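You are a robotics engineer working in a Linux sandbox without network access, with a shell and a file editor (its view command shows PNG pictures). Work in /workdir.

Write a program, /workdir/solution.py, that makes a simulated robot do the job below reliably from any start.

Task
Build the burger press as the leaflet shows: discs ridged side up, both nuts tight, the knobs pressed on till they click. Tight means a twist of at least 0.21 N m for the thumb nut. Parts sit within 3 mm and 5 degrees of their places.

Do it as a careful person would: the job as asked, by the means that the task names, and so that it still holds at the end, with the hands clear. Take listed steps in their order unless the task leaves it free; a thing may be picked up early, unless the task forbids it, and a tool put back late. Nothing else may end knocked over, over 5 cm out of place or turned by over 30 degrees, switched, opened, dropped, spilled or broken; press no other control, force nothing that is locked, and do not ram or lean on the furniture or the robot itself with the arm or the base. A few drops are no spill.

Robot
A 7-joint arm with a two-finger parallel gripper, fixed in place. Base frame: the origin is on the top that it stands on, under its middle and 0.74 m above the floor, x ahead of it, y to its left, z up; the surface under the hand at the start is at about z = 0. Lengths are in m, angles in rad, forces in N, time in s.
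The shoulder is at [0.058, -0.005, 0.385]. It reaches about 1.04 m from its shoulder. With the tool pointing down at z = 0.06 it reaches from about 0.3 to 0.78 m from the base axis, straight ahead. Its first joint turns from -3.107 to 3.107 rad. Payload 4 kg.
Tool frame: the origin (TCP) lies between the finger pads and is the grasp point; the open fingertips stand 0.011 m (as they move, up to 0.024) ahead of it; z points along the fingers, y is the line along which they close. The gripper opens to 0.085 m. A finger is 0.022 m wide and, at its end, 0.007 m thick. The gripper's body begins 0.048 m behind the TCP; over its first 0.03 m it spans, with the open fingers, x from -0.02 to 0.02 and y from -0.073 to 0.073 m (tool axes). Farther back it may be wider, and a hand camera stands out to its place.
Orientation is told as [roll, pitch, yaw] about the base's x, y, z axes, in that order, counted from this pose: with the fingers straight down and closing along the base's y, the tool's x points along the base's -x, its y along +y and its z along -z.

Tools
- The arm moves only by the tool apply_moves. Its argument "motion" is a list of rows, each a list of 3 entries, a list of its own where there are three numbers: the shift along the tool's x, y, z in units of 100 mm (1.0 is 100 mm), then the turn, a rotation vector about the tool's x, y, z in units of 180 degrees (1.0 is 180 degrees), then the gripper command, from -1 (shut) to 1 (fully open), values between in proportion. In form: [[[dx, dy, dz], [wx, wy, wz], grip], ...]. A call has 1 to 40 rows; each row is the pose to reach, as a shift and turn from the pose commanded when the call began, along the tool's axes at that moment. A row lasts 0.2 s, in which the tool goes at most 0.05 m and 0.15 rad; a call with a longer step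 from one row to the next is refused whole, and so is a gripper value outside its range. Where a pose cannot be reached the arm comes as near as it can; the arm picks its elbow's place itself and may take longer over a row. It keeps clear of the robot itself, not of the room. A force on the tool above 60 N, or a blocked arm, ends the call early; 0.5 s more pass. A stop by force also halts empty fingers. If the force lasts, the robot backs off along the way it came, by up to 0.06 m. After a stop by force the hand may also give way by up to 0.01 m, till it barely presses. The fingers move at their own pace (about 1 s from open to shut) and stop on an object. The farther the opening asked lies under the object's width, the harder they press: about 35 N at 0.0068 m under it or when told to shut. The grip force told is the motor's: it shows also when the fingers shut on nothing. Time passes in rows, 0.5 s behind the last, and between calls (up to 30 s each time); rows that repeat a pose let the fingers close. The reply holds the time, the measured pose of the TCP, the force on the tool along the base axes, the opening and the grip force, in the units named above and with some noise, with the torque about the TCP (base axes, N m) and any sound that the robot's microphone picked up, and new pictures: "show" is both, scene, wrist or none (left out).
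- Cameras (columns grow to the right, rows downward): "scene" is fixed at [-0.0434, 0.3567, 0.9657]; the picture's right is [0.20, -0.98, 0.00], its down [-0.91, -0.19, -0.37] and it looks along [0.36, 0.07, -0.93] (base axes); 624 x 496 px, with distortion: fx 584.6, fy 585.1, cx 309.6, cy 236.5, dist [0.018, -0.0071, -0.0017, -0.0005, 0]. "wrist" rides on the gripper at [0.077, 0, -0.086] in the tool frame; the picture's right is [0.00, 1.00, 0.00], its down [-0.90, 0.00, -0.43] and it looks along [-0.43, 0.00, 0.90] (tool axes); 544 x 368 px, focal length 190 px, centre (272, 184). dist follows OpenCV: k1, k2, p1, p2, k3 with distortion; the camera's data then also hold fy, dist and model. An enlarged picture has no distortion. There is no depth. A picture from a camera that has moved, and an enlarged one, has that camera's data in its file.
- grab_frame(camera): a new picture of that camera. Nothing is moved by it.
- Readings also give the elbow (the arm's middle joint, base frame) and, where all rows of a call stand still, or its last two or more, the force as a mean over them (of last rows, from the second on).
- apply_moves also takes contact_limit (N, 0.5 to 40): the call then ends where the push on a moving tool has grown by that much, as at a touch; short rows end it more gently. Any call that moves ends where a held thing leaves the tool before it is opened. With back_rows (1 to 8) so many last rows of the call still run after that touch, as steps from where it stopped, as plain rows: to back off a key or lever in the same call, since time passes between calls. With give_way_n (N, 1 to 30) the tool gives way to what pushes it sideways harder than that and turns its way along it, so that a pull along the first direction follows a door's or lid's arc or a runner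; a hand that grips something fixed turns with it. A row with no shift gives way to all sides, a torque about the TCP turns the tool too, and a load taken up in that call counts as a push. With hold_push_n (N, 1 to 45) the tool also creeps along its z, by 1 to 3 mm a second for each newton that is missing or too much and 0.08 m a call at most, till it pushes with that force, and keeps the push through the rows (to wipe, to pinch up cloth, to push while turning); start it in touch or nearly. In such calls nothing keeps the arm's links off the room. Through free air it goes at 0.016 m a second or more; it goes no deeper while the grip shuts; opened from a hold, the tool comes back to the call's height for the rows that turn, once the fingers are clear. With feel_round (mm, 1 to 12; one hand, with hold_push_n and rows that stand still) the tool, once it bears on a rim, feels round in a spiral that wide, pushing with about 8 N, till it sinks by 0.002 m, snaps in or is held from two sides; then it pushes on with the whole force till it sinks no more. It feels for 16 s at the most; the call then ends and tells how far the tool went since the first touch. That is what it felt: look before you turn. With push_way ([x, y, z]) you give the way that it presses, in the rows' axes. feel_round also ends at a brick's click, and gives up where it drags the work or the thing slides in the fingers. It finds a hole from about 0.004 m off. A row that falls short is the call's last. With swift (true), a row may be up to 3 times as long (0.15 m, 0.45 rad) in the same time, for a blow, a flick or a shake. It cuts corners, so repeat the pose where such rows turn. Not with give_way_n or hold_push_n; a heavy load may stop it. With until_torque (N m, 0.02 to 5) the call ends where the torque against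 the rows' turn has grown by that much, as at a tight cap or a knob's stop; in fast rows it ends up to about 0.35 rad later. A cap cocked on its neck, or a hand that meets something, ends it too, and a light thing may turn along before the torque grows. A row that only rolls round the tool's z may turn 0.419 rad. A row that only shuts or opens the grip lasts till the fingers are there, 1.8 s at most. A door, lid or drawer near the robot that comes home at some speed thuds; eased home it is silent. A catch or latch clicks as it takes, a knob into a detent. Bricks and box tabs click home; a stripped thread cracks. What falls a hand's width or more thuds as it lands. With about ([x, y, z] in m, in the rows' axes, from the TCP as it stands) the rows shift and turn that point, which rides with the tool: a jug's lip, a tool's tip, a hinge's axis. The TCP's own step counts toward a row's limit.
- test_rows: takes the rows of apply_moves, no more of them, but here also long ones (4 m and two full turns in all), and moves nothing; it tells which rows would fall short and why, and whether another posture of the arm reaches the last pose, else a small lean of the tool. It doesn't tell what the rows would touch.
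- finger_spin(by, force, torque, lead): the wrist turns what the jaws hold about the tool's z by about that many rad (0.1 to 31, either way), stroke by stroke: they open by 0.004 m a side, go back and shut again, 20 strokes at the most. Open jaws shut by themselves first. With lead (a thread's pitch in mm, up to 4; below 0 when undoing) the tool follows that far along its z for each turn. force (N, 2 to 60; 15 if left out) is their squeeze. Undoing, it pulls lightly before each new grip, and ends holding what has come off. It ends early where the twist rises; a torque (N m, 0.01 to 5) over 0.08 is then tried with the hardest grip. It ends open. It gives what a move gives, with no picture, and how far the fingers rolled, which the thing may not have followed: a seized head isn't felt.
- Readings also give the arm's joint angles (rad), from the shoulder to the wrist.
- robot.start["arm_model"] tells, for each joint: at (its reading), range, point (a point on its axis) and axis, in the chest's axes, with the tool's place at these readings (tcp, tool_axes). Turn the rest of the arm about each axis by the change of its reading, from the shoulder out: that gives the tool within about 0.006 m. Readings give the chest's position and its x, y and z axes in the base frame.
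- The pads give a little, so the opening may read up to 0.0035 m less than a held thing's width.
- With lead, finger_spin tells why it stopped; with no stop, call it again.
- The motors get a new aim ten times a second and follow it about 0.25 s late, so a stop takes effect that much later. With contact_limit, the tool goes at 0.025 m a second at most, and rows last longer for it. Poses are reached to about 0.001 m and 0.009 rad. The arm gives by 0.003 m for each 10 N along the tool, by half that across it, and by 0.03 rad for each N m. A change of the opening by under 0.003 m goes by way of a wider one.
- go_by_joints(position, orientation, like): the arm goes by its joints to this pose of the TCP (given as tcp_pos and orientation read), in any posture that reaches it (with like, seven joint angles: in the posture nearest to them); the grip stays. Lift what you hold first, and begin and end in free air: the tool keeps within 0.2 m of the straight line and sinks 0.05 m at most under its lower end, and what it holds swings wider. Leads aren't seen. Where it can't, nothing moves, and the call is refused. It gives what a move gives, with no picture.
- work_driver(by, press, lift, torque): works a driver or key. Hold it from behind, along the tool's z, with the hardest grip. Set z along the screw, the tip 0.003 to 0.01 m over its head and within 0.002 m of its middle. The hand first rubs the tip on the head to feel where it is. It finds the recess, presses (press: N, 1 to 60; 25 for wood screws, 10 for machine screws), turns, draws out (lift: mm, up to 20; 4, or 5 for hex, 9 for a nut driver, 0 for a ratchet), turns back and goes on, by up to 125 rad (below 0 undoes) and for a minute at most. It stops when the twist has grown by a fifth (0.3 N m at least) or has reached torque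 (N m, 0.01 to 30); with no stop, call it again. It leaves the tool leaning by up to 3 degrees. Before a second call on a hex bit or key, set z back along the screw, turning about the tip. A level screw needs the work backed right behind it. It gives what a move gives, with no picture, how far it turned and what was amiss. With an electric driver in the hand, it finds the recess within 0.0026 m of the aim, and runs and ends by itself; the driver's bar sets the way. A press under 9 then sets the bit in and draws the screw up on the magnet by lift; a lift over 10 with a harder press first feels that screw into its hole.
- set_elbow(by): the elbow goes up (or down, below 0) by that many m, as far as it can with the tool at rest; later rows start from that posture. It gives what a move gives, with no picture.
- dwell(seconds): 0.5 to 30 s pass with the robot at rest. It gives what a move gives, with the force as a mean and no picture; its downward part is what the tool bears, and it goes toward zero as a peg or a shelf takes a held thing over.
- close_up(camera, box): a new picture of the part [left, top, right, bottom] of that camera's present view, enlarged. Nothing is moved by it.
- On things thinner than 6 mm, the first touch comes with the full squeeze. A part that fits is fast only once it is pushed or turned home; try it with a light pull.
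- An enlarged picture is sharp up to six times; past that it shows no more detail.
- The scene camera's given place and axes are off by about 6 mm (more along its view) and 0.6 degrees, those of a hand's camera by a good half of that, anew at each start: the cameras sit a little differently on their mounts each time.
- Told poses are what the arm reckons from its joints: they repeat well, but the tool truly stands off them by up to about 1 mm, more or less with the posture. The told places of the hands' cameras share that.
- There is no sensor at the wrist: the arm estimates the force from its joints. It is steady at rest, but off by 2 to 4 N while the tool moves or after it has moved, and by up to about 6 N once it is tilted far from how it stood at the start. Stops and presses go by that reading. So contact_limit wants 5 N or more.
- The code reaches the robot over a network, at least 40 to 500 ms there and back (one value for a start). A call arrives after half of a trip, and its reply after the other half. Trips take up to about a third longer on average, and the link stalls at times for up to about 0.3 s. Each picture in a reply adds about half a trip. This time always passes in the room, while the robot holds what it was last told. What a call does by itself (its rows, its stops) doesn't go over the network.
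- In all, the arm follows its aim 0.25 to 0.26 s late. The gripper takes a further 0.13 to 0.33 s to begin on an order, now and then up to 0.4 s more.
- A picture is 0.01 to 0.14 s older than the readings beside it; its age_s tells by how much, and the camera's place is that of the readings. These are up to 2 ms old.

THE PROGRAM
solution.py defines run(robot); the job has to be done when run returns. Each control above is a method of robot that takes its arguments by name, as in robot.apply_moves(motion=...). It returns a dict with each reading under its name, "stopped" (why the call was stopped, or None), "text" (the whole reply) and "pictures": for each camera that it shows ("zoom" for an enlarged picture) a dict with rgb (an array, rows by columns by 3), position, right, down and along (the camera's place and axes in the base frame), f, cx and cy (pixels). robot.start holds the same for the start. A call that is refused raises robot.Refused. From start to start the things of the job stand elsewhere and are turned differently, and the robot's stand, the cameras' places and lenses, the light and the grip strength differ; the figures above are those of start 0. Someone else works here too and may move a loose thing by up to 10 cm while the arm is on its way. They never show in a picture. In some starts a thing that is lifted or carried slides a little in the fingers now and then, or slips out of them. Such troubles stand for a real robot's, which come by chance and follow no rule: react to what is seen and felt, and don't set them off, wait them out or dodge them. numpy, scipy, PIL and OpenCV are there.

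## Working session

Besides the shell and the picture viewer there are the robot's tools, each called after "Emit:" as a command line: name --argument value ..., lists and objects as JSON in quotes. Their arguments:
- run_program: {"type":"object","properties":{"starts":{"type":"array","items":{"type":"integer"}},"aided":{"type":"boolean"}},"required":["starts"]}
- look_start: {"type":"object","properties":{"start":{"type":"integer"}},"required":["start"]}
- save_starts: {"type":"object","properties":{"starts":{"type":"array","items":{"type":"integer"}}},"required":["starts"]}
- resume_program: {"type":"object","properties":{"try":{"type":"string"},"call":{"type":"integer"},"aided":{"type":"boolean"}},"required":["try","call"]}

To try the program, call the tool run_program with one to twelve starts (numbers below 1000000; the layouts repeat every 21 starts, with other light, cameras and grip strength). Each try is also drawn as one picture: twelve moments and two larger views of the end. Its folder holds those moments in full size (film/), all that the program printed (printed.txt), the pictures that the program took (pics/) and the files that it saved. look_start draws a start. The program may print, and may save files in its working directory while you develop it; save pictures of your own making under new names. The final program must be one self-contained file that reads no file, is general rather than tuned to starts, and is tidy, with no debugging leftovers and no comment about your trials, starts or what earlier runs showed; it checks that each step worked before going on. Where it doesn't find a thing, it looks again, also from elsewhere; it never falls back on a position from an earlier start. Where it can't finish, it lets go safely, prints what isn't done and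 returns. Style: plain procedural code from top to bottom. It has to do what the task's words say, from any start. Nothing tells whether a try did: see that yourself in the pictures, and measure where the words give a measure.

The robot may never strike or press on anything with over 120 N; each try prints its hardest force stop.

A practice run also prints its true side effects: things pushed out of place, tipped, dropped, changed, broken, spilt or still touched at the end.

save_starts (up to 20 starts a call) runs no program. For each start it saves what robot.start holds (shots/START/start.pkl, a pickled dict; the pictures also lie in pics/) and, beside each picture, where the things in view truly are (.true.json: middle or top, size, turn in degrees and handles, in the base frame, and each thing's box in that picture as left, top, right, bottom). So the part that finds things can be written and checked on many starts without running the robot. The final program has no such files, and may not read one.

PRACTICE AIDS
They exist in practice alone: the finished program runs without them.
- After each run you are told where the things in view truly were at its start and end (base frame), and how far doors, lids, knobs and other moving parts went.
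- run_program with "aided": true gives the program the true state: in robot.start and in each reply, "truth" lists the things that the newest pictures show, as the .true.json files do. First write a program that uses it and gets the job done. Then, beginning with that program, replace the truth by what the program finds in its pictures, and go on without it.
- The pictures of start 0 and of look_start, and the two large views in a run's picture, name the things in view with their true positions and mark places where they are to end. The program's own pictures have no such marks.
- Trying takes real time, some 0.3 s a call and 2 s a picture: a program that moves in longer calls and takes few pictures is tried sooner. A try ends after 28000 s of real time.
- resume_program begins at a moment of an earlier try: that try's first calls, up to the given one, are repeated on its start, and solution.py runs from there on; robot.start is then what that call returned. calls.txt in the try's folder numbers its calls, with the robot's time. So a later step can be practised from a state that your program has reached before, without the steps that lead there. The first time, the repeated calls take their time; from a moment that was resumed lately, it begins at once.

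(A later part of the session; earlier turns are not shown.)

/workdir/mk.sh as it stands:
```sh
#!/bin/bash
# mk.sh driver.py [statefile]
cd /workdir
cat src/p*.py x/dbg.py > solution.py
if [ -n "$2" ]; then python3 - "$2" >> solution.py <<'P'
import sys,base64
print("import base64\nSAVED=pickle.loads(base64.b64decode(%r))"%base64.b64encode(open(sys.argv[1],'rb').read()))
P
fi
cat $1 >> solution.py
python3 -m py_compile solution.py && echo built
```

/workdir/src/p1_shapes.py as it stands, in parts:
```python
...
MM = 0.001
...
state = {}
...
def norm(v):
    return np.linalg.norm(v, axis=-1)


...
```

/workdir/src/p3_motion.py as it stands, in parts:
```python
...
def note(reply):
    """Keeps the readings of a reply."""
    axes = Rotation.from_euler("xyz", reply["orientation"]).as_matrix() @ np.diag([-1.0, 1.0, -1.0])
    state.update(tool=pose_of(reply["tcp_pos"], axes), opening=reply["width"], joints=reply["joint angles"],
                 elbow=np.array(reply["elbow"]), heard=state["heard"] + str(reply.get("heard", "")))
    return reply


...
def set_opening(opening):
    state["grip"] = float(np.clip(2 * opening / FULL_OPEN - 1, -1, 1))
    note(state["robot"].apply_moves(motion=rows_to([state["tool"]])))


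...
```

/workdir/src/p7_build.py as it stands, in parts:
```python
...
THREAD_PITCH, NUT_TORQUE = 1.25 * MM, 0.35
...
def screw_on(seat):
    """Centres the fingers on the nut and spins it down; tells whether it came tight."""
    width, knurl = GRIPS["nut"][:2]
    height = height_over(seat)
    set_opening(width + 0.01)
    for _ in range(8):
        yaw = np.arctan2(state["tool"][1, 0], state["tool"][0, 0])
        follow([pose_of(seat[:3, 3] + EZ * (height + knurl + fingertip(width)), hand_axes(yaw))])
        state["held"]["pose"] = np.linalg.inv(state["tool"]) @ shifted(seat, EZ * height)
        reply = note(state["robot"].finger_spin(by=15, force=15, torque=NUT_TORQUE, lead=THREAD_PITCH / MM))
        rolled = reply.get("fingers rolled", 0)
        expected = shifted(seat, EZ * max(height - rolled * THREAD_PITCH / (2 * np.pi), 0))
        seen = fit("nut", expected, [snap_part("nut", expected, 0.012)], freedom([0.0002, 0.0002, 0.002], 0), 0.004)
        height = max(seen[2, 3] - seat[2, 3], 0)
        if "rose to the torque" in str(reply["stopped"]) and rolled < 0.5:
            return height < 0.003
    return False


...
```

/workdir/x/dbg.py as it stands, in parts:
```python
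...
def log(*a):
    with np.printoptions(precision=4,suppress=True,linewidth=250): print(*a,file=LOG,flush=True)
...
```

Emit:
resume_program --try "runs/014_start11" --call 339 --aided true

```text
start 11: the program ran to its end; ended at 689 s after 39 calls; force stops 0; side effects: none; picture: runs/018_start11/film.png
truly, at the start (base frame, m): press base middle [0.381, 0.035, 0.051], turned -136.0 degrees; ridged disc middle [0.586, 0.286, 0.014], turned -135.0 degrees; mould ring middle [0.649, 0.222, 0.026], turned -135.0 degrees; press punch middle [0.751, 0.188, 0.058], turned 138.0 degrees; spacer sleeve middle [0.159, -0.314, 0.032], turned 43.0 degrees; ridged disc middle [0.416, 0.236, 0.006], turned -120.0 degrees; mould ring middle [0.527, 0.169, 0.026], turned -154.0 degrees; press punch middle [0.594, 0.1, 0.058], turned -169.0 degrees; spacer sleeve middle [0.299, -0.1, 0.032], turned 70.0 degrees; press bridge middle [0.474, -0.03, 0.006], turned -124.0 degrees; thumb nut middle [0.129, -0.279, 0.017], turned 151.0 degrees; punch knob middle [0.156, -0.1, 0.023], turned -84.0 degrees; thumb nut middle [0.236, -0.258, 0.017], turned 169.0 degrees; punch knob middle [0.377, -0.307, 0.015], turned -70.0 degrees; press leaflet middle [0.627, -0.173, 0.133], turned -134.0 degrees; press parts board middle [0.223, -0.195, 0.009], turned -135.0 degrees
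truly, at the end (base frame, m): press base middle [0.381, 0.035, 0.051], turned -136.0 degrees; mould ring middle [0.352, 0.007, 0.038], turned -116.0 degrees; press punch middle [0.352, 0.006, 0.082], turned 173.0 degrees; spacer sleeve middle [0.31, -0.035, 0.044], turned 174.0 degrees; mould ring middle [0.411, 0.063, 0.038], turned -128.0 degrees; press punch middle [0.411, 0.063, 0.082], turned -134.0 degrees; spacer sleeve middle [0.453, 0.106, 0.044], turned 66.0 degrees; press bridge middle [0.381, 0.035, 0.074], turned -136.0 degrees; thumb nut middle [0.129, -0.279, 0.017], turned 151.0 degrees; punch knob middle [0.156, -0.1, 0.023], turned -84.0 degrees; thumb nut middle [0.31, -0.035, 0.089], turned 70.0 degrees; punch knob middle [0.377, -0.307, 0.015], turned -70.0 degrees; press leaflet middle [0.627, -0.173, 0.133], turned -134.0 degrees
```

```bash
cd /workdir && cut -c1-420 runs/018_start11/log.txt | sed 's/; the commanded pose.*got//; s/ o=[^ ]*//; s/ q=[^ ]*//'
```

```text
[1] apply_ 7 {'contact_limit': 12} t=368.6 p=[0.3107,-0.0342,0.1161] F=[-1.2,-1.5,4.4] T=[0.38,0.07,0.25] w=0.0281 g=20.8 stopped in row 7: the force on the tool changed by as much as was asked
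# work_in <[310.3,-34.8,80.0] z[0.0,0.0,1.0]> 3.142 -> True  cpu 0.0 v-1
[2] apply_ 1  t=369.8 p=[0.3117,-0.0338,0.1159] F=[-2.1,-1.3,4.2] T=[0.36,-0.12,0.23] w=0.0396 g=0.1
[3] apply_ 1  t=370.6 p=[0.3099,-0.0349,0.1158] F=[-1.0,-0.1,3.3] T=[0.2,0.01,0.17] w=0.0396 g=0.0
[4] finger 0 {'by': 15, 'force': 15, 'torque': 0.15, 'lead': 1.25} t=434.6 p=[0.3102,-0.0345,0.1124] F=[-0.8,0.8,1.2] T=[0.09,0.04,-0.03] w=0.0422 g=0.0 fingers rolled: 14.486 strokes: 6
   fit screw_on nut (v0) <[310.4,-34.5,84.9] z[0.0,0.0,1.0]> moved [ 0.1  0.3 -0. ] [0.8208]
[6] apply_ 1  t=436.1 p=[0.31,-0.0346,0.1132] F=[-1.1,0.9,1.5] T=[0.11,0.0,-0.09] w=0.0396 g=0.0
[7] finger 0 {'by': 15, 'force': 15, 'torque': 0.15, 'lead': 1.25} t=496.4 p=[0.31,-0.035,0.1103] F=[-0.2,-1.2,-0.1] T=[0.33,0.12,0.03] w=0.0422 g=0.0 fingers rolled: 12.566 strokes: 5
   fit screw_on nut (v1) <[310.3,-34.6,82.3] z[0.0,0.0,1.0]> moved [-0.   0.2 -0.2] [0.7636]
[9] apply_ 1  t=497.9 p=[0.3102,-0.0349,0.1105] F=[-1.5,-0.6,-1.4] T=[0.02,-0.03,-0.01] w=0.0396 g=0.0
[10] finger 0 {'by': 15, 'force': 15, 'torque': 0.15, 'lead': 1.25} t=563.8 p=[0.3103,-0.0346,0.109] F=[-0.6,-0.2,1.0] T=[0.05,0.12,-0.12] w=0.0422 g=0.1 fingers rolled: 10.559 strokes: 6 stopped: the twist at the wrist rose to the torque asked for
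   fit screw_on nut (v2) <[309.9,-35.2,79.9] z[0.0,0.0,1.0]> moved [-0.5 -0.5 -0.3] [0.7997]
[12] apply_ 1  t=565.3 p=[0.3105,-0.0347,0.1088] F=[-0.3,0.4,0.4] T=[-0.04,0.1,-0.12] w=0.0396 g=0.0
[13] finger 0 {'by': 15, 'force': 15, 'torque': 0.15, 'lead': 1.25} t=577.6 p=[0.3102,-0.0347,0.1086] F=[-1.0,0.5,0.5] T=[-0.12,-0.09,0.12] w=0.0422 g=0.1 fingers rolled: 0.017 strokes: 2 stopped: the twist at the wrist rose to the torque asked for
   fit screw_on nut (v3) <[309.9,-35.2,79.8] z[0.0,0.0,1.0]> moved [-0.5 -0.4 -0.2] [0.7886]
# screw_on <[310.3,-34.8,80.0] z[0.0,0.0,1.0]> -> True  cpu 0.3 v3
   truth press base [0.381, 0.035, 0.051] -136.0
   truth thumb nut [0.31, -0.035, 0.089] 80.0
[16] finger 0 {'by': 0.6, 'force': 15, 'torque': 0.21, 'lead': 1.25} t=590.2 p=[0.3102,-0.0344,0.1085] F=[-0.7,0.4,0.4] T=[0.04,0.09,0.1] w=0.0429 g=0.1 fingers rolled: 0.035 strokes: 2 stopped: the twist at the wrist rose to the torque asked for
   truth press base [0.381, 0.035, 0.051] -136.0
   truth thumb nut [0.31, -0.035, 0.089] 74.0
[18] finger 0 {'by': 0.6, 'force': 15, 'torque': 0.3, 'lead': 1.25} t=602.3 p=[0.3103,-0.034,0.1085] F=[-0.4,-1.4,0.2] T=[0.41,0.1,0.12] w=0.0429 g=0.1 fingers rolled: 0.017 strokes: 2 stopped: the twist at the wrist rose to the torque asked for
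   truth press base [0.381, 0.035, 0.051] -136.0
   truth thumb nut [0.31, -0.035, 0.089] 72.0
[20] finger 0 {'by': 0.6, 'force': 15, 'torque': 0.4, 'lead': 1.25} t=609.2 p=[0.3102,-0.0335,0.1087] F=[-1.1,-1.1,0.6] T=[0.3,-0.04,0.02] w=0.0429 g=0.0 fingers rolled: 0.593 strokes: 1
   truth press base [0.381, 0.035, 0.051] -136.0
   truth thumb nut [0.31, -0.035, 0.089] 71.0
[22] finger 0 {'by': 0.6, 'force': 15, 'torque': 0.5, 'lead': 1.25} t=615.5 p=[0.311,-0.0343,0.1091] F=[-0.1,-0.6,1.3] T=[0.18,0.07,0.1] w=0.0432 g=0.0 fingers rolled: 0.593 strokes: 1
   truth press base [0.381, 0.035, 0.051] -136.0
   truth thumb nut [0.31, -0.035, 0.089] 71.0
[24] finger 0 {'by': 0.6, 'force': 15, 'torque': 0.6, 'lead': 1.25} t=622.0 p=[0.3107,-0.0345,0.1084] F=[-2.2,-0.2,-0.2] T=[0.05,-0.09,0.09] w=0.0446 g=0.1 fingers rolled: 0.593 strokes: 1
   truth press base [0.381, 0.035, 0.051] -136.0
   truth thumb nut [0.31, -0.035, 0.089] 71.0
[26] finger 0 {'by': 0.6, 'force': 15, 'torque': 0.8, 'lead': 1.25} t=628.6 p=[0.3102,-0.035,0.1089] F=[0.3,-0.7,0.5] T=[0.13,0.27,-0.06] w=0.0446 g=0.0 fingers rolled: 0.593 strokes: 1
   truth press base [0.381, 0.035, 0.051] -136.0
   truth thumb nut [0.31, -0.035, 0.089] 71.0
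[28] finger 0 {'by': 0.6, 'force': 15, 'torque': 1.0, 'lead': 1.25} t=642.2 p=[0.3102,-0.0349,0.109] F=[-1.6,0.5,1.1] T=[-0.06,-0.07,0.14] w=0.0436 g=0.1 fingers rolled: 0.593 strokes: 1
   truth press base [0.381, 0.035, 0.051] -136.0
   truth thumb nut [0.31, -0.035, 0.089] 71.0
[30] finger 0 {'by': 0.6, 'force': 15, 'torque': 1.3, 'lead': 1.25} t=648.5 p=[0.3104,-0.0354,0.1091] F=[-1.2,0.4,0.6] T=[0.01,0.06,0.03] w=0.0429 g=0.1 fingers rolled: 0.593 strokes: 1
   truth press base [0.381, 0.035, 0.051] -136.0
   truth thumb nut [0.31, -0.035, 0.089] 71.0
[32] finger 0 {'by': 0.6, 'force': 15, 'torque': 1.6, 'lead': 1.25} t=661.4 p=[0.3103,-0.035,0.109] F=[-1.4,-1.2,0.0] T=[0.3,-0.05,0.08] w=0.0432 g=0.0 fingers rolled: 0.593 strokes: 1
   truth press base [0.381, 0.035, 0.051] -136.0
   truth thumb nut [0.31, -0.035, 0.089] 70.0
[34] finger 0 {'by': 0.6, 'force': 15, 'torque': 2, 'lead': 1.25} t=675.1 p=[0.3105,-0.0351,0.1088] F=[-0.2,-1.4,0.9] T=[0.23,0.14,0.06] w=0.0432 g=0.0 fingers rolled: 0.593 strokes: 2
   truth press base [0.381, 0.035, 0.051] -136.0
   truth thumb nut [0.31, -0.035, 0.089] 70.0
[36] apply_ 1  t=676.5 p=[0.3105,-0.0351,0.1088] F=[-0.2,-1.5,1.0] T=[0.24,0.16,0.03] w=0.0531 g=0.0
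[37] apply_ 4  t=677.9 p=[0.3108,-0.0357,0.1598] F=[-0.5,0.1,-0.7] T=[0.17,0.0,0.05] w=0.0531 g=0.0
# let_go -> nut<[310.5,-34.9,80.0] z[-0.002,-0.003,1.0]>  cpu 0.0 v3
[38] apply_ 7  t=680.9 p=[0.3099,-0.0352,0.3796] F=[-1.4,-2.0,0.7] T=[0.36,0.02,-0.17] w=0.0531 g=0.1
[39] go_by_ 0 {'position': [0.4755174124629126, -0.061198692307317476, 0.385], 'orientation': [0, 0, 2.9953608748117277], 'like': [-0.1462317787780656, 0.3, 0, 1.6, 0, 1.25, 0]} t=688.7 p=[0.4758,-0.0611,0.3854] F=[-2.0,-1.8,-0.3] T=[0.33,-0.23,0.09] w=0.0531 g=0.1
# unwind -> None  cpu 0.0 v3
```

```bash
cd /workdir && for s in 0 4 11; do grep -o " g=[0-9.]*" runs/014_start$s/log.txt | cut -d= -f2 | sort -n | tail -1; done
python3 - <<'EOF'
def sub(p,a,b):
    s=open(p).read(); assert s.count(a)==1,(p,a,s.count(a)); open(p,'w').write(s.replace(a,b))
p='src/p7_build.py'
sub(p,'''        reply = note(state["robot"].finger_spin(by=15, force=15, torque=NUT_TORQUE, lead=THREAD_PITCH / MM))
''','''        angle = min(2 * np.pi * (height + 0.0006) / THREAD_PITCH, 15)
        reply = note(state["robot"].finger_spin(by=angle, force=15 if height > MM else 60, torque=NUT_TORQUE,
                                                lead=THREAD_PITCH / MM))
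''')
EOF
cat > x/e10.py <<'EOF'
_screw=screw_on
def screw_on(seat):
    ok=_screw(seat); robot=state['robot']
    if ok and (seat[:3,3]-state['base']['pose'][:3,3])@state['base']['pose'][:3,0]>0:
        def tr():
            r=robot.grab_frame(camera='wrist')
            return [t['yaw'] for t in r['truth'] if 'nut' in t['name'] and norm(np.array(t['centre'])-seat[:3,3])<.02]+[t['yaw'] for t in r['truth'] if 'base' in t['name']]
        def T(): return round(float(np.mean([robot.dwell(seconds=.5)['wrist_torque'][2] for _ in range(2)])),2)
        set_opening(0); out=[(tr(),T())]
        for i in range(7):
            note(robot.apply_moves(motion=[[[0,0,0],[0,0,.012*k/2*(1+i/2)],-1] for k in (1,2)])); out.append((tr()[:1],T()))
        set_opening(.04); out.append((tr(),T())); log('TORQUE',out,state['heard'])
    return ok
EOF
./mk.sh x/e10.py
```

```text
35.4
42.4
21.6
built
```

Emit:
run_program --starts '[1,2,3,5,6,7,8,9,10,12]' --aided true

```text
start 1: the program ran to its end; ended at 348 s after 342 calls; force stops 0; side effects: none; picture: runs/019_start1/film.png
truly, at the start (base frame, m): press base middle [0.449, -0.036, 0.051], turned -124.0 degrees; ridged disc middle [0.441, 0.136, 0.006], turned 15.0 degrees; mould ring middle [0.286, 0.015, 0.023], turned 175.0 degrees; press punch middle [0.24, 0.302, 0.054], turned 43.0 degrees; spacer sleeve middle [0.496, -0.347, 0.024], turned -99.0 degrees; ridged disc middle [0.222, -0.068, 0.006], turned 3.0 degrees; mould ring middle [0.303, 0.124, 0.026], turned -45.0 degrees; press punch middle [0.301, 0.244, 0.058], turned -163.0 degrees; spacer sleeve middle [0.337, -0.151, 0.024], turned -176.0 degrees; press bridge middle [0.701, -0.132, 0.021], turned -131.0 degrees; thumb nut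 middle [0.701, -0.313, 0.017], turned 38.0 degrees; punch knob middle [0.646, -0.385, 0.023], turned 92.0 degrees; thumb nut middle [0.748, -0.335, 0.017], turned -163.0 degrees; punch knob middle [0.419, -0.248, 0.015], turned 24.0 degrees; press leaflet middle [0.634, 0.167, 0.133], turned -45.0 degrees; pump stand middle [0.422, 0.387, 0.05], turned -45.0 degrees
truly, at the end (base frame, m): press base middle [0.449, -0.036, 0.051], turned -124.0 degrees; ridged disc middle [0.471, -0.002, 0.026], turned 73.0 degrees; mould ring middle [0.471, -0.002, 0.038], turned -98.0 degrees; press punch middle [0.335, -0.03, 0.016], turned -55.0 degrees; spacer sleeve middle [0.496, -0.347, 0.024], turned -99.0 degrees; mould ring middle [0.426, -0.069, 0.038], turned -14.0 degrees; press punch middle [0.426, -0.07, 0.082], turned -159.0 degrees; spacer sleeve middle [0.337, -0.151, 0.024], turned -176.0 degrees; press bridge middle [0.701, -0.132, 0.021], turned -131.0 degrees; thumb nut middle [0.701, -0.313, 0.017], turned 38.0 degrees; punch knob middle [0.646, -0.385, 0.023], turned 92.0 degrees; thumb nut middle [0.748, -0.335, 0.017], turned -163.0 degrees; punch knob middle [0.419, -0.248, 0.015], turned 24.0 degrees; press parts board middle [0.671, -0.25, 0.009], turned -42.0 degrees
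Not done: punch, sleeve, sleeve, bridge, nut, nut, knob, knob

start 2: the program ran to its end; ended at 1368 s after 682 calls; force stops 0; side effects: none; picture: runs/019_start2/film.png
truly, at the start (base frame, m): press base middle [0.39, -0.033, 0.051], turned -50.0 degrees; ridged disc middle [0.468, 0.084, 0.006], turned 126.0 degrees; mould ring middle [0.272, 0.15, 0.026], turned 156.0 degrees; press punch middle [0.238, 0.302, 0.058], turned -65.0 degrees; spacer sleeve middle [0.723, -0.012, 0.024], turned 102.0 degrees; ridged disc middle [0.241, -0.051, 0.006], turned -40.0 degrees; mould ring middle [0.326, -0.163, 0.018], turned 133.0 degrees; press punch middle [0.331, 0.223, 0.058], turned -45.0 degrees; spacer sleeve middle [0.585, -0.138, 0.032], turned -144.0 degrees; press bridge middle [0.724, -0.119, 0.014], turned -130.0 degrees; thumb nut middle [0.566, -0.015, 0.009], turned -148.0 degrees; punch knob middle [0.735, -0.047, 0.015], turned 43.0 degrees; thumb nut middle [0.753, -0.281, 0.014], turned -134.0 degrees; punch knob middle [0.505, -0.421, 0.015], turned -94.0 degrees; press leaflet middle [0.585, 0.203, 0.133], turned -45.0 degrees; pump stand middle [0.387, 0.422, 0.05], turned -45.0 degrees
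truly, at the end (base frame, m): press base middle [0.39, -0.033, 0.051], turned -50.0 degrees; mould ring middle [0.418, -0.065, 0.038], turned 163.0 degrees; press punch middle [0.417, -0.065, 0.082], turned -177.0 degrees; spacer sleeve middle [0.327, 0.043, 0.044], turned 109.0 degrees; mould ring middle [0.364, -0.001, 0.038], turned 116.0 degrees; press punch middle [0.365, -0.002, 0.082], turned -133.0 degrees; press bridge middle [0.391, -0.034, 0.074], turned 130.0 degrees; thumb nut middle [0.454, -0.11, 0.089], turned 143.0 degrees; punch knob middle [0.735, -0.047, 0.015], turned 43.0 degrees; thumb nut middle [0.326, 0.043, 0.089], turned 129.0 degrees; punch knob middle [0.505, -0.421, 0.015], turned -94.0 degrees; mould board middle [0.235, 0.192, 0.004], turned -45.0 degrees; press leaflet middle [0.585, 0.203, 0.133], turned -45.0 degrees
The robot refused a call: row 39 goes too far
Not done: knob, knob

start 3: the program ran to its end; ended at 945 s after 570 calls; force stops 0; side effects: none; picture: runs/019_start3/film.png
truly, at the start (base frame, m): press base middle [0.284, 0.22, 0.051], turned -94.0 degrees; ridged disc middle [0.215, 0.538, 0.014], turned -98.0 degrees; mould ring middle [0.304, 0.526, 0.026], turned -98.0 degrees; press punch middle [0.423, 0.501, 0.058], turned 113.0 degrees; spacer sleeve middle [0.402, 0.273, 0.024], turned -107.0 degrees; ridged disc middle [0.135, 0.269, 0.006], turned 94.0 degrees; mould ring middle [0.177, 0.345, 0.018], turned -175.0 degrees; press punch middle [0.387, 0.341, 0.053], turned -90.0 degrees; spacer sleeve middle [0.164, 0.117, 0.024], turned -71.0 degrees; press bridge middle [0.389, -0.182, 0.021], turned -102.0 degrees; thumb nut middle [0.205, -0.268, 0.009], turned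 54.0 degrees; punch knob middle [0.132, -0.069, 0.015], turned -24.0 degrees; thumb nut middle [0.179, -0.232, 0.014], turned -167.0 degrees; punch knob middle [0.405, 0.193, 0.015], turned -85.0 degrees; press leaflet middle [0.557, 0.23, 0.133], turned -90.0 degrees; pump stand middle [0.572, 0.525, 0.05], turned -90.0 degrees
truly, at the end (base frame, m): press base middle [0.284, 0.22, 0.051], turned -94.0 degrees; mould ring middle [0.281, 0.18, 0.038], turned -81.0 degrees; press punch middle [0.281, 0.18, 0.082], turned 171.0 degrees; spacer sleeve middle [0.277, 0.121, 0.044], turned -38.0 degrees; mould ring middle [0.286, 0.261, 0.038], turned -162.0 degrees; press punch middle [0.287, 0.262, 0.082], turned -86.0 degrees; spacer sleeve middle [0.291, 0.32, 0.044], turned -45.0 degrees; press bridge middle [0.284, 0.22, 0.074], turned 86.0 degrees; thumb nut middle [0.277, 0.12, 0.089], turned -173.0 degrees; punch knob middle [0.287, 0.262, 0.135], turned 121.0 degrees; thumb nut middle [0.291, 0.32, 0.089], turned -147.0 degrees; punch knob middle [0.281, 0.18, 0.135], turned -28.0 degrees; press leaflet middle [0.557, 0.23, 0.133], turned -90.0 degrees; mould board middle [0.298, 0.48, 0.004], turned -98.0 degrees
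The burger press is built.

start 5: the program ran to its end; ended at 1105 s after 594 calls; force stops 0; side effects: none; picture: runs/019_start5/film.png
truly, at the start (base frame, m): press base middle [0.386, 0.274, 0.051], turned 88.0 degrees; ridged disc middle [0.284, 0.384, 0.006], turned -90.0 degrees; mould ring middle [0.163, 0.406, 0.026], turned -109.0 degrees; press punch middle [0.045, 0.414, 0.058], turned 178.0 degrees; spacer sleeve middle [0.56, 0.278, 0.032], turned 13.0 degrees; ridged disc middle [0.041, 0.292, 0.014], turned 111.0 degrees; mould ring middle [0.243, 0.198, 0.018], turned 102.0 degrees; press punch middle [0.241, 0.294, 0.05], turned 82.0 degrees; spacer sleeve middle [0.369, 0.43, 0.024], turned 17.0 degrees; press bridge middle [0.613, 0.263, 0.014], turned 86.0 degrees; thumb nut middle [0.77, 0.149, 0.014], turned 31.0 degrees; punch knob middle [0.477, 0.286, 0.015], turned -34.0 degrees; thumb nut middle [0.399, 0.079, 0.009], turned 27.0 degrees; punch knob middle [0.478, 0.399, 0.015], turned 151.0 degrees; press leaflet middle [0.327, 0.561, 0.133], turned 0.0 degrees; mould board middle [0.091, 0.298, 0.004], turned 0.0 degrees
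truly, at the end (base frame, m): press base middle [0.386, 0.274, 0.051], turned 88.0 degrees; mould ring middle [0.388, 0.315, 0.038], turned -96.0 degrees; press punch middle [0.387, 0.315, 0.082], turned 167.0 degrees; spacer sleeve middle [0.383, 0.174, 0.044], turned 66.0 degrees; mould ring middle [0.385, 0.232, 0.038], turned 136.0 degrees; press punch middle [0.385, 0.232, 0.082], turned 110.0 degrees; press bridge middle [0.386, 0.274, 0.074], turned 88.0 degrees; thumb nut middle [0.389, 0.374, 0.089], turned 52.0 degrees; punch knob middle [0.385, 0.232, 0.135], turned 45.0 degrees; thumb nut middle [0.383, 0.174, 0.089], turned 79.0 degrees; punch knob middle [0.387, 0.315, 0.135], turned -135.0 degrees; press leaflet middle [0.327, 0.561, 0.133], turned 0.0 degrees; press parts board middle [0.63, 0.297, 0.009], turned 0.0 degrees; mould board middle [0.091, 0.298, 0.004], turned 0.0 degrees
The burger press is built.

start 6: the program ran to its end; ended at 1416 s after 698 calls; force stops 0; side effects: none; picture: runs/019_start6/film.png
truly, at the start (base frame, m): press base middle [0.326, 0.129, 0.051], turned 90.0 degrees; ridged disc middle [0.212, 0.142, 0.006], turned -68.0 degrees; mould ring middle [-0.014, 0.295, 0.026], turned 141.0 degrees; press punch middle [0.005, 0.404, 0.058], turned -167.0 degrees; spacer sleeve middle [0.543, 0.255, 0.032], turned -177.0 degrees; ridged disc middle [0.438, 0.064, 0.006], turned 178.0 degrees; mould ring middle [0.096, 0.295, 0.026], turned 145.0 degrees; press punch middle [0.22, 0.377, 0.05], turned 139.0 degrees; spacer sleeve middle [0.494, 0.048, 0.024], turned 176.0 degrees; press bridge middle [0.543, 0.401, 0.022], turned -178.0 degrees; thumb nut middle [0.715, 0.039, 0.009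], turned 98.0 degrees; punch knob middle [0.626, 0.302, 0.023], turned 39.0 degrees; thumb nut middle [0.731, 0.404, 0.017], turned 139.0 degrees; punch knob middle [0.82, 0.238, 0.015], turned -116.0 degrees; press parts board middle [0.63, 0.297, 0.009], turned 0.0 degrees; press leaflet middle [0.35, 0.554, 0.133], turned 2.0 degrees
truly, at the end (base frame, m): press base middle [0.325, 0.129, 0.051], turned 90.0 degrees; mould ring middle [0.325, 0.171, 0.038], turned -45.0 degrees; press punch middle [0.326, 0.17, 0.082], turned -179.0 degrees; spacer sleeve middle [0.324, 0.229, 0.044], turned -111.0 degrees; mould ring middle [0.325, 0.087, 0.038], turned 150.0 degrees; press punch middle [0.325, 0.088, 0.082], turned 163.0 degrees; press bridge middle [0.325, 0.129, 0.074], turned -90.0 degrees; thumb nut middle [0.325, 0.029, 0.089], turned 158.0 degrees; punch knob middle [0.626, 0.302, 0.023], turned 39.0 degrees; thumb nut middle [0.324, 0.229, 0.089], turned 145.0 degrees; punch knob middle [0.82, 0.238, 0.015], turned -116.0 degrees; press leaflet middle [0.35, 0.554, 0.133], turned 2.0 degrees; mould board middle [0.075, 0.296, 0.004], turned 0.0 degrees; press parts board middle [0.63, 0.297, 0.009], turned 0.0 degrees
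Not done: nut, knob, knob

start 7: the program ran to its end; ended at 1000 s after 594 calls; force stops 0; side effects: none; picture: runs/019_start7/film.png
truly, at the start (base frame, m): press base middle [0.4, -0.039, 0.051], turned -48.0 degrees; ridged disc middle [0.401, 0.153, 0.006], turned 135.0 degrees; mould ring middle [0.193, -0.007, 0.018], turned 27.0 degrees; press punch middle [0.221, 0.285, 0.058], turned 149.0 degrees; spacer sleeve middle [0.699, -0.221, 0.032], turned 174.0 degrees; ridged disc middle [0.284, -0.111, 0.006], turned -120.0 degrees; mould ring middle [0.452, 0.064, 0.018], turned 54.0 degrees; press punch middle [0.331, 0.223, 0.058], turned -45.0 degrees; spacer sleeve middle [0.505, -0.011, 0.024], turned -102.0 degrees; press bridge middle [0.765, -0.183, 0.022], turned 133.0 degrees; thumb nut middle [0.509, -0.156, 0.017], turned -171.0 degrees; punch knob middle [0.635, -0.201, 0.023], turned 30.0 degrees; thumb nut middle [0.767, -0.349, 0.009], turned -163.0 degrees; punch knob middle [0.496, -0.43, 0.015], turned 154.0 degrees; press parts board middle [0.62, -0.2, 0.009], turned -45.0 degrees; press leaflet middle [0.593, 0.194, 0.133], turned -46.0 degrees
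truly, at the end (base frame, m): press base middle [0.4, -0.039, 0.051], turned -48.0 degrees; mould ring middle [0.428, -0.069, 0.038], turned 23.0 degrees; press punch middle [0.372, -0.007, 0.082], turned 46.0 degrees; spacer sleeve middle [0.333, 0.036, 0.044], turned 152.0 degrees; mould ring middle [0.372, -0.007, 0.038], turned -3.0 degrees; press punch middle [0.428, -0.069, 0.082], turned -131.0 degrees; spacer sleeve middle [0.466, -0.114, 0.044], turned -148.0 degrees; press bridge middle [0.4, -0.038, 0.074], turned 132.0 degrees; thumb nut middle [0.466, -0.114, 0.089], turned 140.0 degrees; punch knob middle [0.372, -0.007, 0.135], turned 2.0 degrees; thumb nut middle [0.333, 0.035, 0.089], turned 152.0 degrees; punch knob middle [0.428, -0.069, 0.135], turned 154.0 degrees; press leaflet middle [0.593, 0.194, 0.133], turned -46.0 degrees; mould board middle [0.235, 0.192, 0.004], turned -45.0 degrees; press parts board middle [0.62, -0.2, 0.009], turned -45.0 degrees
The burger press is built.

start 8: the program ran to its end; ended at 1075 s after 564 calls; force stops 0; side effects: none; picture: runs/019_start8/film.png
truly, at the start (base frame, m): press base middle [0.539, 0.182, 0.051], turned -135.0 degrees; ridged disc middle [0.727, 0.427, 0.014], turned -135.0 degrees; mould ring middle [0.908, 0.334, 0.024], turned 36.0 degrees; press punch middle [0.648, 0.324, 0.058], turned -22.0 degrees; spacer sleeve middle [0.395, -0.103, 0.032], turned 66.0 degrees; ridged disc middle [0.507, 0.299, 0.006], turned 159.0 degrees; mould ring middle [0.403, 0.242, 0.018], turned 124.0 degrees; press punch middle [0.742, 0.218, 0.058], turned 51.0 degrees; spacer sleeve middle [0.351, 0.061, 0.032], turned 162.0 degrees; press bridge middle [0.268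, -0.171, 0.011], turned -47.0 degrees; thumb nut middle [0.464, 0.025, 0.017], turned -50.0 degrees; punch knob middle [0.272, 0.029, 0.023], turned 158.0 degrees; thumb nut middle [0.444, -0.161, 0.017], turned 29.0 degrees; punch knob middle [0.323, -0.024, 0.023], turned 121.0 degrees; press parts board middle [0.366, -0.057, 0.009], turned -128.0 degrees; press leaflet middle [0.768, -0.019, 0.133], turned -135.0 degrees
truly, at the end (base frame, m): press base middle [0.539, 0.182, 0.051], turned -135.0 degrees; mould ring middle [0.568, 0.212, 0.038], turned 54.0 degrees; press punch middle [0.569, 0.212, 0.082], turned -2.0 degrees; spacer sleeve middle [0.61, 0.253, 0.044], turned 127.0 degrees; mould ring middle [0.51, 0.153, 0.038], turned 133.0 degrees; press punch middle [0.51, 0.154, 0.082], turned 86.0 degrees; spacer sleeve middle [0.468, 0.112, 0.044], turned -158.0 degrees; press bridge middle [0.539, 0.183, 0.074], turned 45.0 degrees; thumb nut middle [0.61, 0.253, 0.089], turned -59.0 degrees; punch knob middle [0.51, 0.154, 0.135], turned 151.0 degrees; thumb nut middle [0.468, 0.112, 0.089], turned 68.0 degrees; punch knob middle [0.569, 0.212, 0.135], turned 165.0 degrees; mould board middle [0.758, 0.331, 0.004], turned -135.0 degrees; press leaflet middle [0.768, -0.019, 0.133], turned -135.0 degrees
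The burger press is built.

start 9: the program ran to its end; ended at 1032 s after 567 calls; force stops 0; side effects: none; picture: runs/019_start9/film.png
truly, at the start (base frame, m): press base middle [0.379, -0.035, 0.051], turned -49.0 degrees; ridged disc middle [0.411, 0.147, 0.006], turned -134.0 degrees; mould ring middle [0.19, 0.217, 0.026], turned 127.0 degrees; press punch middle [0.215, 0.349, 0.054], turned -40.0 degrees; spacer sleeve middle [0.483, -0.169, 0.032], turned -168.0 degrees; ridged disc middle [0.255, -0.156, 0.006], turned -18.0 degrees; mould ring middle [0.266, 0.165, 0.026], turned -45.0 degrees; spacer sleeve middle [0.592, -0.136, 0.032], turned -44.0 degrees; press bridge middle [0.609, -0.088, 0.022], turned -44.0 degrees; thumb nut middle [0.771, -0.038, 0.009], turned -127.0 degrees; punch knob middle [0.548, -0.352, 0.017], turned -39.0 degrees; thumb nut middle [0.514, -0.437, 0.009], turned 75.0 degrees; punch knob middle [0.585, -0.24, 0.023], turned 54.0 degrees; press parts board middle [0.62, -0.2, 0.009], turned -45.0 degrees
truly, at the end (base frame, m): press base middle [0.379, -0.035, 0.051], turned -49.0 degrees; mould ring middle [0.352, -0.004, 0.038], turned -7.0 degrees; press punch middle [0.352, -0.004, 0.082], turned 137.0 degrees; mould ring middle [0.405, -0.065, 0.038], turned -132.0 degrees; press punch middle [0.405, -0.065, 0.082], turned 178.0 degrees; spacer sleeve middle [0.313, 0.041, 0.044], turned -125.0 degrees; press bridge middle [0.379, -0.035, 0.074], turned -49.0 degrees; thumb nut middle [0.444, -0.111, 0.089], turned 153.0 degrees; punch knob middle [0.352, -0.004, 0.135], turned -128.0 degrees; thumb nut middle [0.313, 0.04, 0.089], turned -141.0 degrees; punch knob middle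 [0.405, -0.065, 0.135], turned 29.0 degrees; press leaflet middle [0.585, 0.203, 0.133], turned -45.0 degrees; mould board middle [0.234, 0.197, 0.004], turned -45.0 degrees; press parts board middle [0.62, -0.2, 0.009], turned -45.0 degrees
The burger press is built.

start 10: the program ran to its end; ended at 1389 s after 633 calls; force stops 0; side effects: none; picture: runs/019_start10/film.png
truly, at the start (base frame, m): press base middle [0.304, 0.162, 0.051], turned 138.0 degrees; ridged disc middle [0.556, 0.138, 0.006], turned -37.0 degrees; mould ring middle [0.653, 0.166, 0.026], turned 11.0 degrees; press punch middle [0.805, 0.253, 0.058], turned 79.0 degrees; spacer sleeve middle [0.418, 0.231, 0.024], turned -92.0 degrees; ridged disc middle [0.74, 0.325, 0.014], turned -180.0 degrees; mould ring middle [0.511, 0.224, 0.018], turned -147.0 degrees; press punch middle [0.544, -0.005, 0.05], turned -169.0 degrees; spacer sleeve middle [0.216, 0.024, 0.01], turned -155.0 degrees; press bridge middle [0.157, -0.251, 0.017], turned 8.0 degrees; thumb nut middle [0.446, 0.18, 0.009], turned -102.0 degrees; punch knob middle [0.294, -0.15, 0.023], turned 29.0 degrees; thumb nut middle [0.474, 0.023, 0.009], turned -124.0 degrees; punch knob middle [0.457, -0.24, 0.015], turned -169.0 degrees; mould board middle [0.689, 0.259, 0.004], turned -137.0 degrees
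truly, at the end (base frame, m): press base middle [0.304, 0.162, 0.051], turned 138.0 degrees; mould ring middle [0.335, 0.135, 0.038], turned -45.0 degrees; press punch middle [0.275, 0.19, 0.082], turned 41.0 degrees; spacer sleeve middle [0.23, 0.229, 0.044], turned 8.0 degrees; mould ring middle [0.275, 0.19, 0.038], turned 145.0 degrees; press punch middle [0.335, 0.135, 0.082], turned 161.0 degrees; spacer sleeve middle [0.378, 0.095, 0.044], turned -150.0 degrees; press bridge middle [0.304, 0.163, 0.074], turned -42.0 degrees; thumb nut middle [0.23, 0.229, 0.089], turned -15.0 degrees; punch knob middle [0.275, 0.19, 0.135], turned 19.0 degrees; thumb nut middle [0.378, 0.094, 0.089], turned 163.0 degrees; punch knob middle [0.335, 0.135, 0.135], turned -168.0 degrees
The burger press is built.

start 12: the program ran to its end; ended at 565 s after 532 calls; force stops 0; side effects: none; picture: runs/019_start12/film.png
truly, at the start (base frame, m): press base middle [0.365, -0.096, 0.051], turned 170.0 degrees; ridged disc middle [0.174, 0.123, 0.014], turned -43.0 degrees; mould ring middle [0.214, 0.199, 0.026], turned -73.0 degrees; press punch middle [0.299, 0.277, 0.058], turned 34.0 degrees; spacer sleeve middle [0.578, -0.437, 0.024], turned 170.0 degrees; ridged disc middle [0.553, -0.028, 0.006], turned 146.0 degrees; mould ring middle [0.406, 0.1, 0.018], turned 161.0 degrees; press punch middle [0.29, 0.141, 0.058], turned -157.0 degrees; spacer sleeve middle [0.451, -0.235, 0.024], turned 159.0 degrees; press bridge middle [0.719, -0.172, 0.024], turned -45.0 degrees; thumb nut middle [0.506, -0.247, 0.017], turned -29.0 degrees; punch knob middle [0.783, -0.033, 0.015], turned 135.0 degrees; thumb nut middle [0.608, -0.15, 0.017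], turned 5.0 degrees; punch knob middle [0.714, -0.459, 0.015], turned 34.0 degrees; press parts board middle [0.655, -0.235, 0.009], turned -45.0 degrees; press leaflet middle [0.62, 0.167, 0.133], turned -45.0 degrees
truly, at the end (base frame, m): press base middle [0.365, -0.096, 0.051], turned 170.0 degrees; mould ring middle [0.404, -0.104, 0.038], turned -53.0 degrees; spacer sleeve middle [0.545, -0.433, 0.024], turned 173.0 degrees; press punch middle [0.323, -0.089, 0.082], turned 167.0 degrees; spacer sleeve middle [0.463, -0.114, 0.044], turned 179.0 degrees; press bridge middle [0.719, -0.172, 0.024], turned -45.0 degrees; thumb nut middle [0.506, -0.247, 0.017], turned -29.0 degrees; punch knob middle [0.783, -0.033, 0.015], turned 135.0 degrees; thumb nut middle [0.608, -0.15, 0.017], turned 5.0 degrees; punch knob middle [0.714, -0.459, 0.015], turned 34.0 degrees; press parts board middle [0.655, -0.235, 0.009], turned -45.0 degrees
Not done: sleeve, bridge, nut, nut, knob, knob
```

```bash
cd /workdir
for s in 2 3 5 6 7 8 9 10; do echo "== $s g=$(grep -o " g=[0-9.]*" runs/019_start$s/log.txt | cut -d= -f2 | sort -n | tail -1)"; grep TORQUE runs/019_start$s/log.txt; grep finger runs/019_start$s/log.txt | sed -E "s/.*'by': ([0-9.]{1,4})[^,]*, 'force': ([0-9]+).*rolled: ([0-9.]+) strokes: [0-9]+ ?(stopped: .{0,22})?.*/\1,\2:\3\4/; s/stopped: the twist at the wrist/ T/" | sed -E "s/.*float64\(([0-9.]{4}).*'force': ([0-9]+).*rolled: ([0-9.]+) strokes: [0-9]+/\1,\2:\3/; s/ rose to.*//" | tr '\n' '|'; echo; done
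```

```text
== 2 g=30.4
TORQUE [([130.0, -50.0], -0.03), ([129.0], -0.02), ([129.0], -0.02), ([129.0], -0.03), ([129.0], -0.27), ([129.0], -0.14), ([129.0], -0.0), ([129.0], -0.05), ([129.0, -50.0], -0.14)] 
15,15:14.992|15,15:13.265|13.9,15:9.652  T|4.07,60:4.067|4.34,60:0.035  T|15,15:14.992|15,15:14.835|10.3,15:7.871  T|3.89,60:3.892|3.45,60:0.995  T|3.28,60:3.281|3.30,60:0.192  T|
== 3 g=41.7
TORQUE [([-144.0, -94.0], -0.22), ([-144.0], -0.08), ([-144.0], 0.1), ([-146.0], 0.07), ([-147.0], 0.17), ([-147.0], -0.1), ([-147.0], -0.23), ([-147.0], 0.27), ([-147.0, -94.0], -0.08)] 
15,15:14.992|15,15:14.992|8.87,15:7.819  T|3.01,60:0.017 T|15,15:14.992|15,15:14.486|9.71,15:8.308  T|4.63,60:0.017  T|
== 5 g=28.5
TORQUE [([53.0, 88.0], 0.08), ([53.0], 0.1), ([52.0], 0.0), ([52.0], -0.05), ([52.0], -0.04), ([52.0], -0.01), ([52.0], -0.24), ([52.0], 0.12), ([52.0, 88.0], -0.13)] 
15,15:14.992|15,15:14.992|11.3,15:8.831|3.01,60:0.035 T|15,15:14.992|15,15:14.312|12.3,15:8.308  T|3.01,60:3.019|3.01,60:0.192 T|
== 6 g=23.5
15,15:14.992|15,15:14.992|13.9,15:8.727  T|6.88,60:2.967  T|3.90,60:3.91|6.58,60:0.297  T|15,15:14.992|15,15:14.835|11.7,15:9.966|5.36,60:5.376|4.27,60:4.276|3.84,60:2.618  T|3.19,60:3.194|3.44,60:3.438|
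== 7 g=41.7
TORQUE [([155.0, -48.0], 0.04), ([154.0], 0.1), ([154.0], 0.12), ([153.0], 0.14), ([153.0], 0.17), ([153.0], -0.12), ([153.0], -0.19), ([153.0], 0.33), ([152.0, -48.0], 0.05)] 
15,15:14.992|15,15:13.265|14.5,15:9.652  T|3.33,60:0.017  T|15,15:14.992|15,15:13.265|13.2,15:9.669  T|4.04,60:0.017  T|
== 8 g=44.6
TORQUE [([-56.0, -135.0], -0.11), ([-56.0], -0.02), ([-57.0], 0.1), ([-58.0], 0.2), ([-58.0], -0.01), ([-58.0], -0.03), ([-58.0], -0.09), ([-58.0], 0.36), ([-59.0, -135.0], -0.08)] 
15,15:14.992|15,15:14.312|14.2,15:8.308  T|5.33,60:0.017  T|15,15:14.992|15,15:13.788|15,15:8.762 T|6.46,60:0.017  T|
== 9 g=42.7
TORQUE [([-139.0, -49.0], 0.1), ([-140.0], 0.36), ([-140.0], 0.32), ([-141.0], 0.01), ([-141.0], -0.11), ([-141.0], -0.09), ([-141.0], -0.07), ([-141.0], 0.16), ([-141.0, -49.0], 0.02)] 
15,15:14.992|15,15:13.439|12.0,15:9.425  T|5.55,60:0.017  T|15,15:14.992|15,15:14.992|10.6,15:8.308  T|3.01,60:0.017 T|
== 10 g=29.6
TORQUE [([-14.0, 138.0], 0.24), ([-14.0], 0.2), ([-15.0], 0.15), ([-15.0], 0.2), ([-15.0], -0.04), ([-15.0], -0.04), ([-15.0], 0.1), ([-15.0], 0.04), ([-15.0, 138.0], -0.12)] 
15,15:14.992|15,15:13.09|15,15:9.652 T|4.47,60:2.461  T|7.90,60:4.206  T|3.01,60:3.019|5.09,60:0.017  T|15,15:14.992|15,15:14.992|6.84,60:6.842|3.01,60:3.019|3.01,60:3.019|3.31,60:0.035  T|
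```

```bash
cd /workdir && cat > x/ev.sh <<'EOF'
#!/bin/bash
# notable events of logs
for f in "$@"; do echo "== $f"; grep -n "^# \(pick_up\|inspect\|line_up\|sits_on\|work_in\|screw_on\|press_on\|look_in_hand\|sight_seat\|go_over\|lift_clear\|put_down\|survey\) .*-> \(False\|None\)\|^# \(search\|unwind\|make_room\|find_base\|spot_again\)\|left the\|leaves\|heard: [^s]\|feel_round\|REFUSED" $f/log.txt | sed -E 's/ z\[[^]]*\]//g; s/ cpu [0-9.]*//; s/ o=[^ ]*//; s/ T=[^ ]*//; s/ q=[^ ]*//' | cut -c1-${W:-150}; done
EOF
chmod +x x/ev.sh; x/ev.sh runs/019_start{1,2,6,12}
```

```text
== runs/019_start1
272:[246] apply_ 15  t=274.8 p=[0.4488,-0.0355,0.196] F=[-0.1,0.2,-1.2] w=0.0 g=32.4 heard: thud stopped in row 15: the held thing left the tool; the 
275:# go_over punch <[470.7,-2.2,32.0]> -> None  v77
276:# line_up punch 0.041 -> None  v77
282:# spot_again punch<[448.7,-34.9,0.0]> v79 -> None  v79
284:# spot_again punch<[448.7,-34.9,0.0]> v81 -> None  v81
286:# spot_again punch<[448.7,-34.9,0.0]> v83 -> None  v83
288:# spot_again punch<[448.7,-34.9,0.0]> v85 -> None  v85
290:# spot_again punch<[448.7,-34.9,0.0]> v87 -> <[377.5,-12.1,25.2]>  v87
291:# inspect punch<[379.0,-11.3,27.8]> -> False  v88
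419:# search punch -> False  v97
== runs/019_start2
48:# look_in_hand -> False ('disc<[9.8,0.1,24.5]>', [0.29, 0.29, 0.29, 0.29, 0.11, 0.09]) v17
60:# spot_again disc<[376.9,-306.1,-0.1]> v21 -> <[375.7,-306.0,2.1]>  v21
77:# look_in_hand -> False ('disc<[-1.0,0.4,23.6]>', [0.3, 0.3, 0.19, 0.3, 0.18, 0.3]) v27
78:# line_up disc -0.041 -> None  v27
106:# look_in_hand -> False ('disc<[0.6,0.4,24.2]>', [0.28, 0.28, 0.19, 0.28, 0.15, 0.28]) v33
107:# line_up disc -0.041 -> None  v33
135:# look_in_hand -> False ('disc<[-0.0,0.4,23.1]>', [0.29, 0.29, 0.17, 0.29, 0.19, 0.29]) v39
136:# line_up disc -0.041 -> None  v39
207:# line_up disc 0.041 -> None  v57
442:# spot_again sleeve<[585.1,-138.5,7.7]> s0.70 v121 -> <[583.0,-137.5,4.4]>  v121
633:# lift_clear -> False  v174
634:# pick_up nut<[746.4,-275.4,15.0]> s0.55 -> False  v174
773:[681] test_rows REFUSED row 39 goes too far
== runs/019_start6
44:# pick_up disc<[211.4,141.1,-0.6]> s0.67 -> False  v16
48:# spot_again disc<[211.4,141.1,-0.6]> s0.67 v18 -> <[164.2,81.1,0.7]>  v18
547:# screw_on <[325.3,228.1,80.0]> -> False  v151
569:# lift_clear -> False  v154
570:# pick_up nut<[324.8,228.6,79.2]> -> False  v154
587:# lift_clear -> False  v157
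588:# pick_up nut<[325.3,228.8,80.1]> -> False  v157
605:# lift_clear -> False  v160
606:# pick_up nut<[325.4,228.5,80.0]> -> False  v160
623:# lift_clear -> False  v163
624:# pick_up nut<[325.4,228.3,79.7]> -> False  v163
641:# lift_clear -> False  v166
642:# pick_up nut<[325.7,228.7,80.2]> -> False  v166
659:# lift_clear -> False  v169
660:# pick_up nut<[325.7,228.5,79.9]> -> False  v169
677:# lift_clear -> False  v172
678:# pick_up nut<[325.6,228.4,79.9]> -> False  v172
695:# lift_clear -> False  v175
696:# pick_up nut<[325.3,228.7,79.8]> -> False  v175
713:# lift_clear -> False  v178
714:# pick_up nut<[325.9,228.8,80.2]> -> False  v178
731:# lift_clear -> False  v181
732:# pick_up nut<[325.6,228.7,79.0]> -> False  v181
749:# lift_clear -> False  v184
750:# pick_up nut<[325.4,228.5,80.2]> -> False  v184
767:# lift_clear -> False  v187
768:# pick_up nut<[324.9,228.7,80.1]> -> False  v187
785:# lift_clear -> False  v190
786:# pick_up nut<[324.4,228.9,80.4]> -> False  v190
803:# lift_clear -> False  v193
804:# pick_up nut<[324.3,228.7,79.9]> -> False  v193
== runs/019_start12
48:# look_in_hand -> False ('disc<[0.2,-0.3,23.0]>', [0.28, 0.28, 0.17, 0.28, 0.12, 0.28]) v17
122:# spot_again disc<[306.1,-249.0,0.1]> v37 -> <[306.6,-250.5,2.0]>  v37
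124:# spot_again disc<[306.4,-249.3,-0.3]> v40 -> <[307.2,-248.6,0.2]>  v40
131:# pick_up disc<[306.3,-248.9,0.5]> -> False  v44
135:# spot_again disc<[306.3,-248.9,0.5]> v46 -> <[354.1,-204.8,1.8]>  v46
409:# go_over sleeve <[266.1,-78.2,20.0]> -> None  v119
410:# line_up sleeve 0.1 -> None  v119
437:# go_over sleeve <[266.1,-78.2,20.0]> -> None  v124
438:# line_up sleeve 0.1 -> None  v124
465:# go_over sleeve <[266.1,-78.2,20.0]> -> None  v129
466:# line_up sleeve 0.1 -> None  v129
493:# go_over sleeve <[266.1,-78.2,20.0]> -> None  v134
494:# line_up sleeve 0.1 -> None  v134
521:# go_over sleeve <[266.1,-78.2,20.0]> -> None  v139
522:# line_up sleeve 0.1 -> None  v139
549:# go_over sleeve <[266.1,-78.2,20.0]> -> None  v144
550:# line_up sleeve 0.1 -> None  v144
577:# go_over sleeve <[266.1,-78.2,20.0]> -> None  v149
578:# line_up sleeve 0.1 -> None  v149
605:# go_over sleeve <[266.1,-78.2,20.0]> -> None  v154
606:# line_up sleeve 0.1 -> None  v154
```

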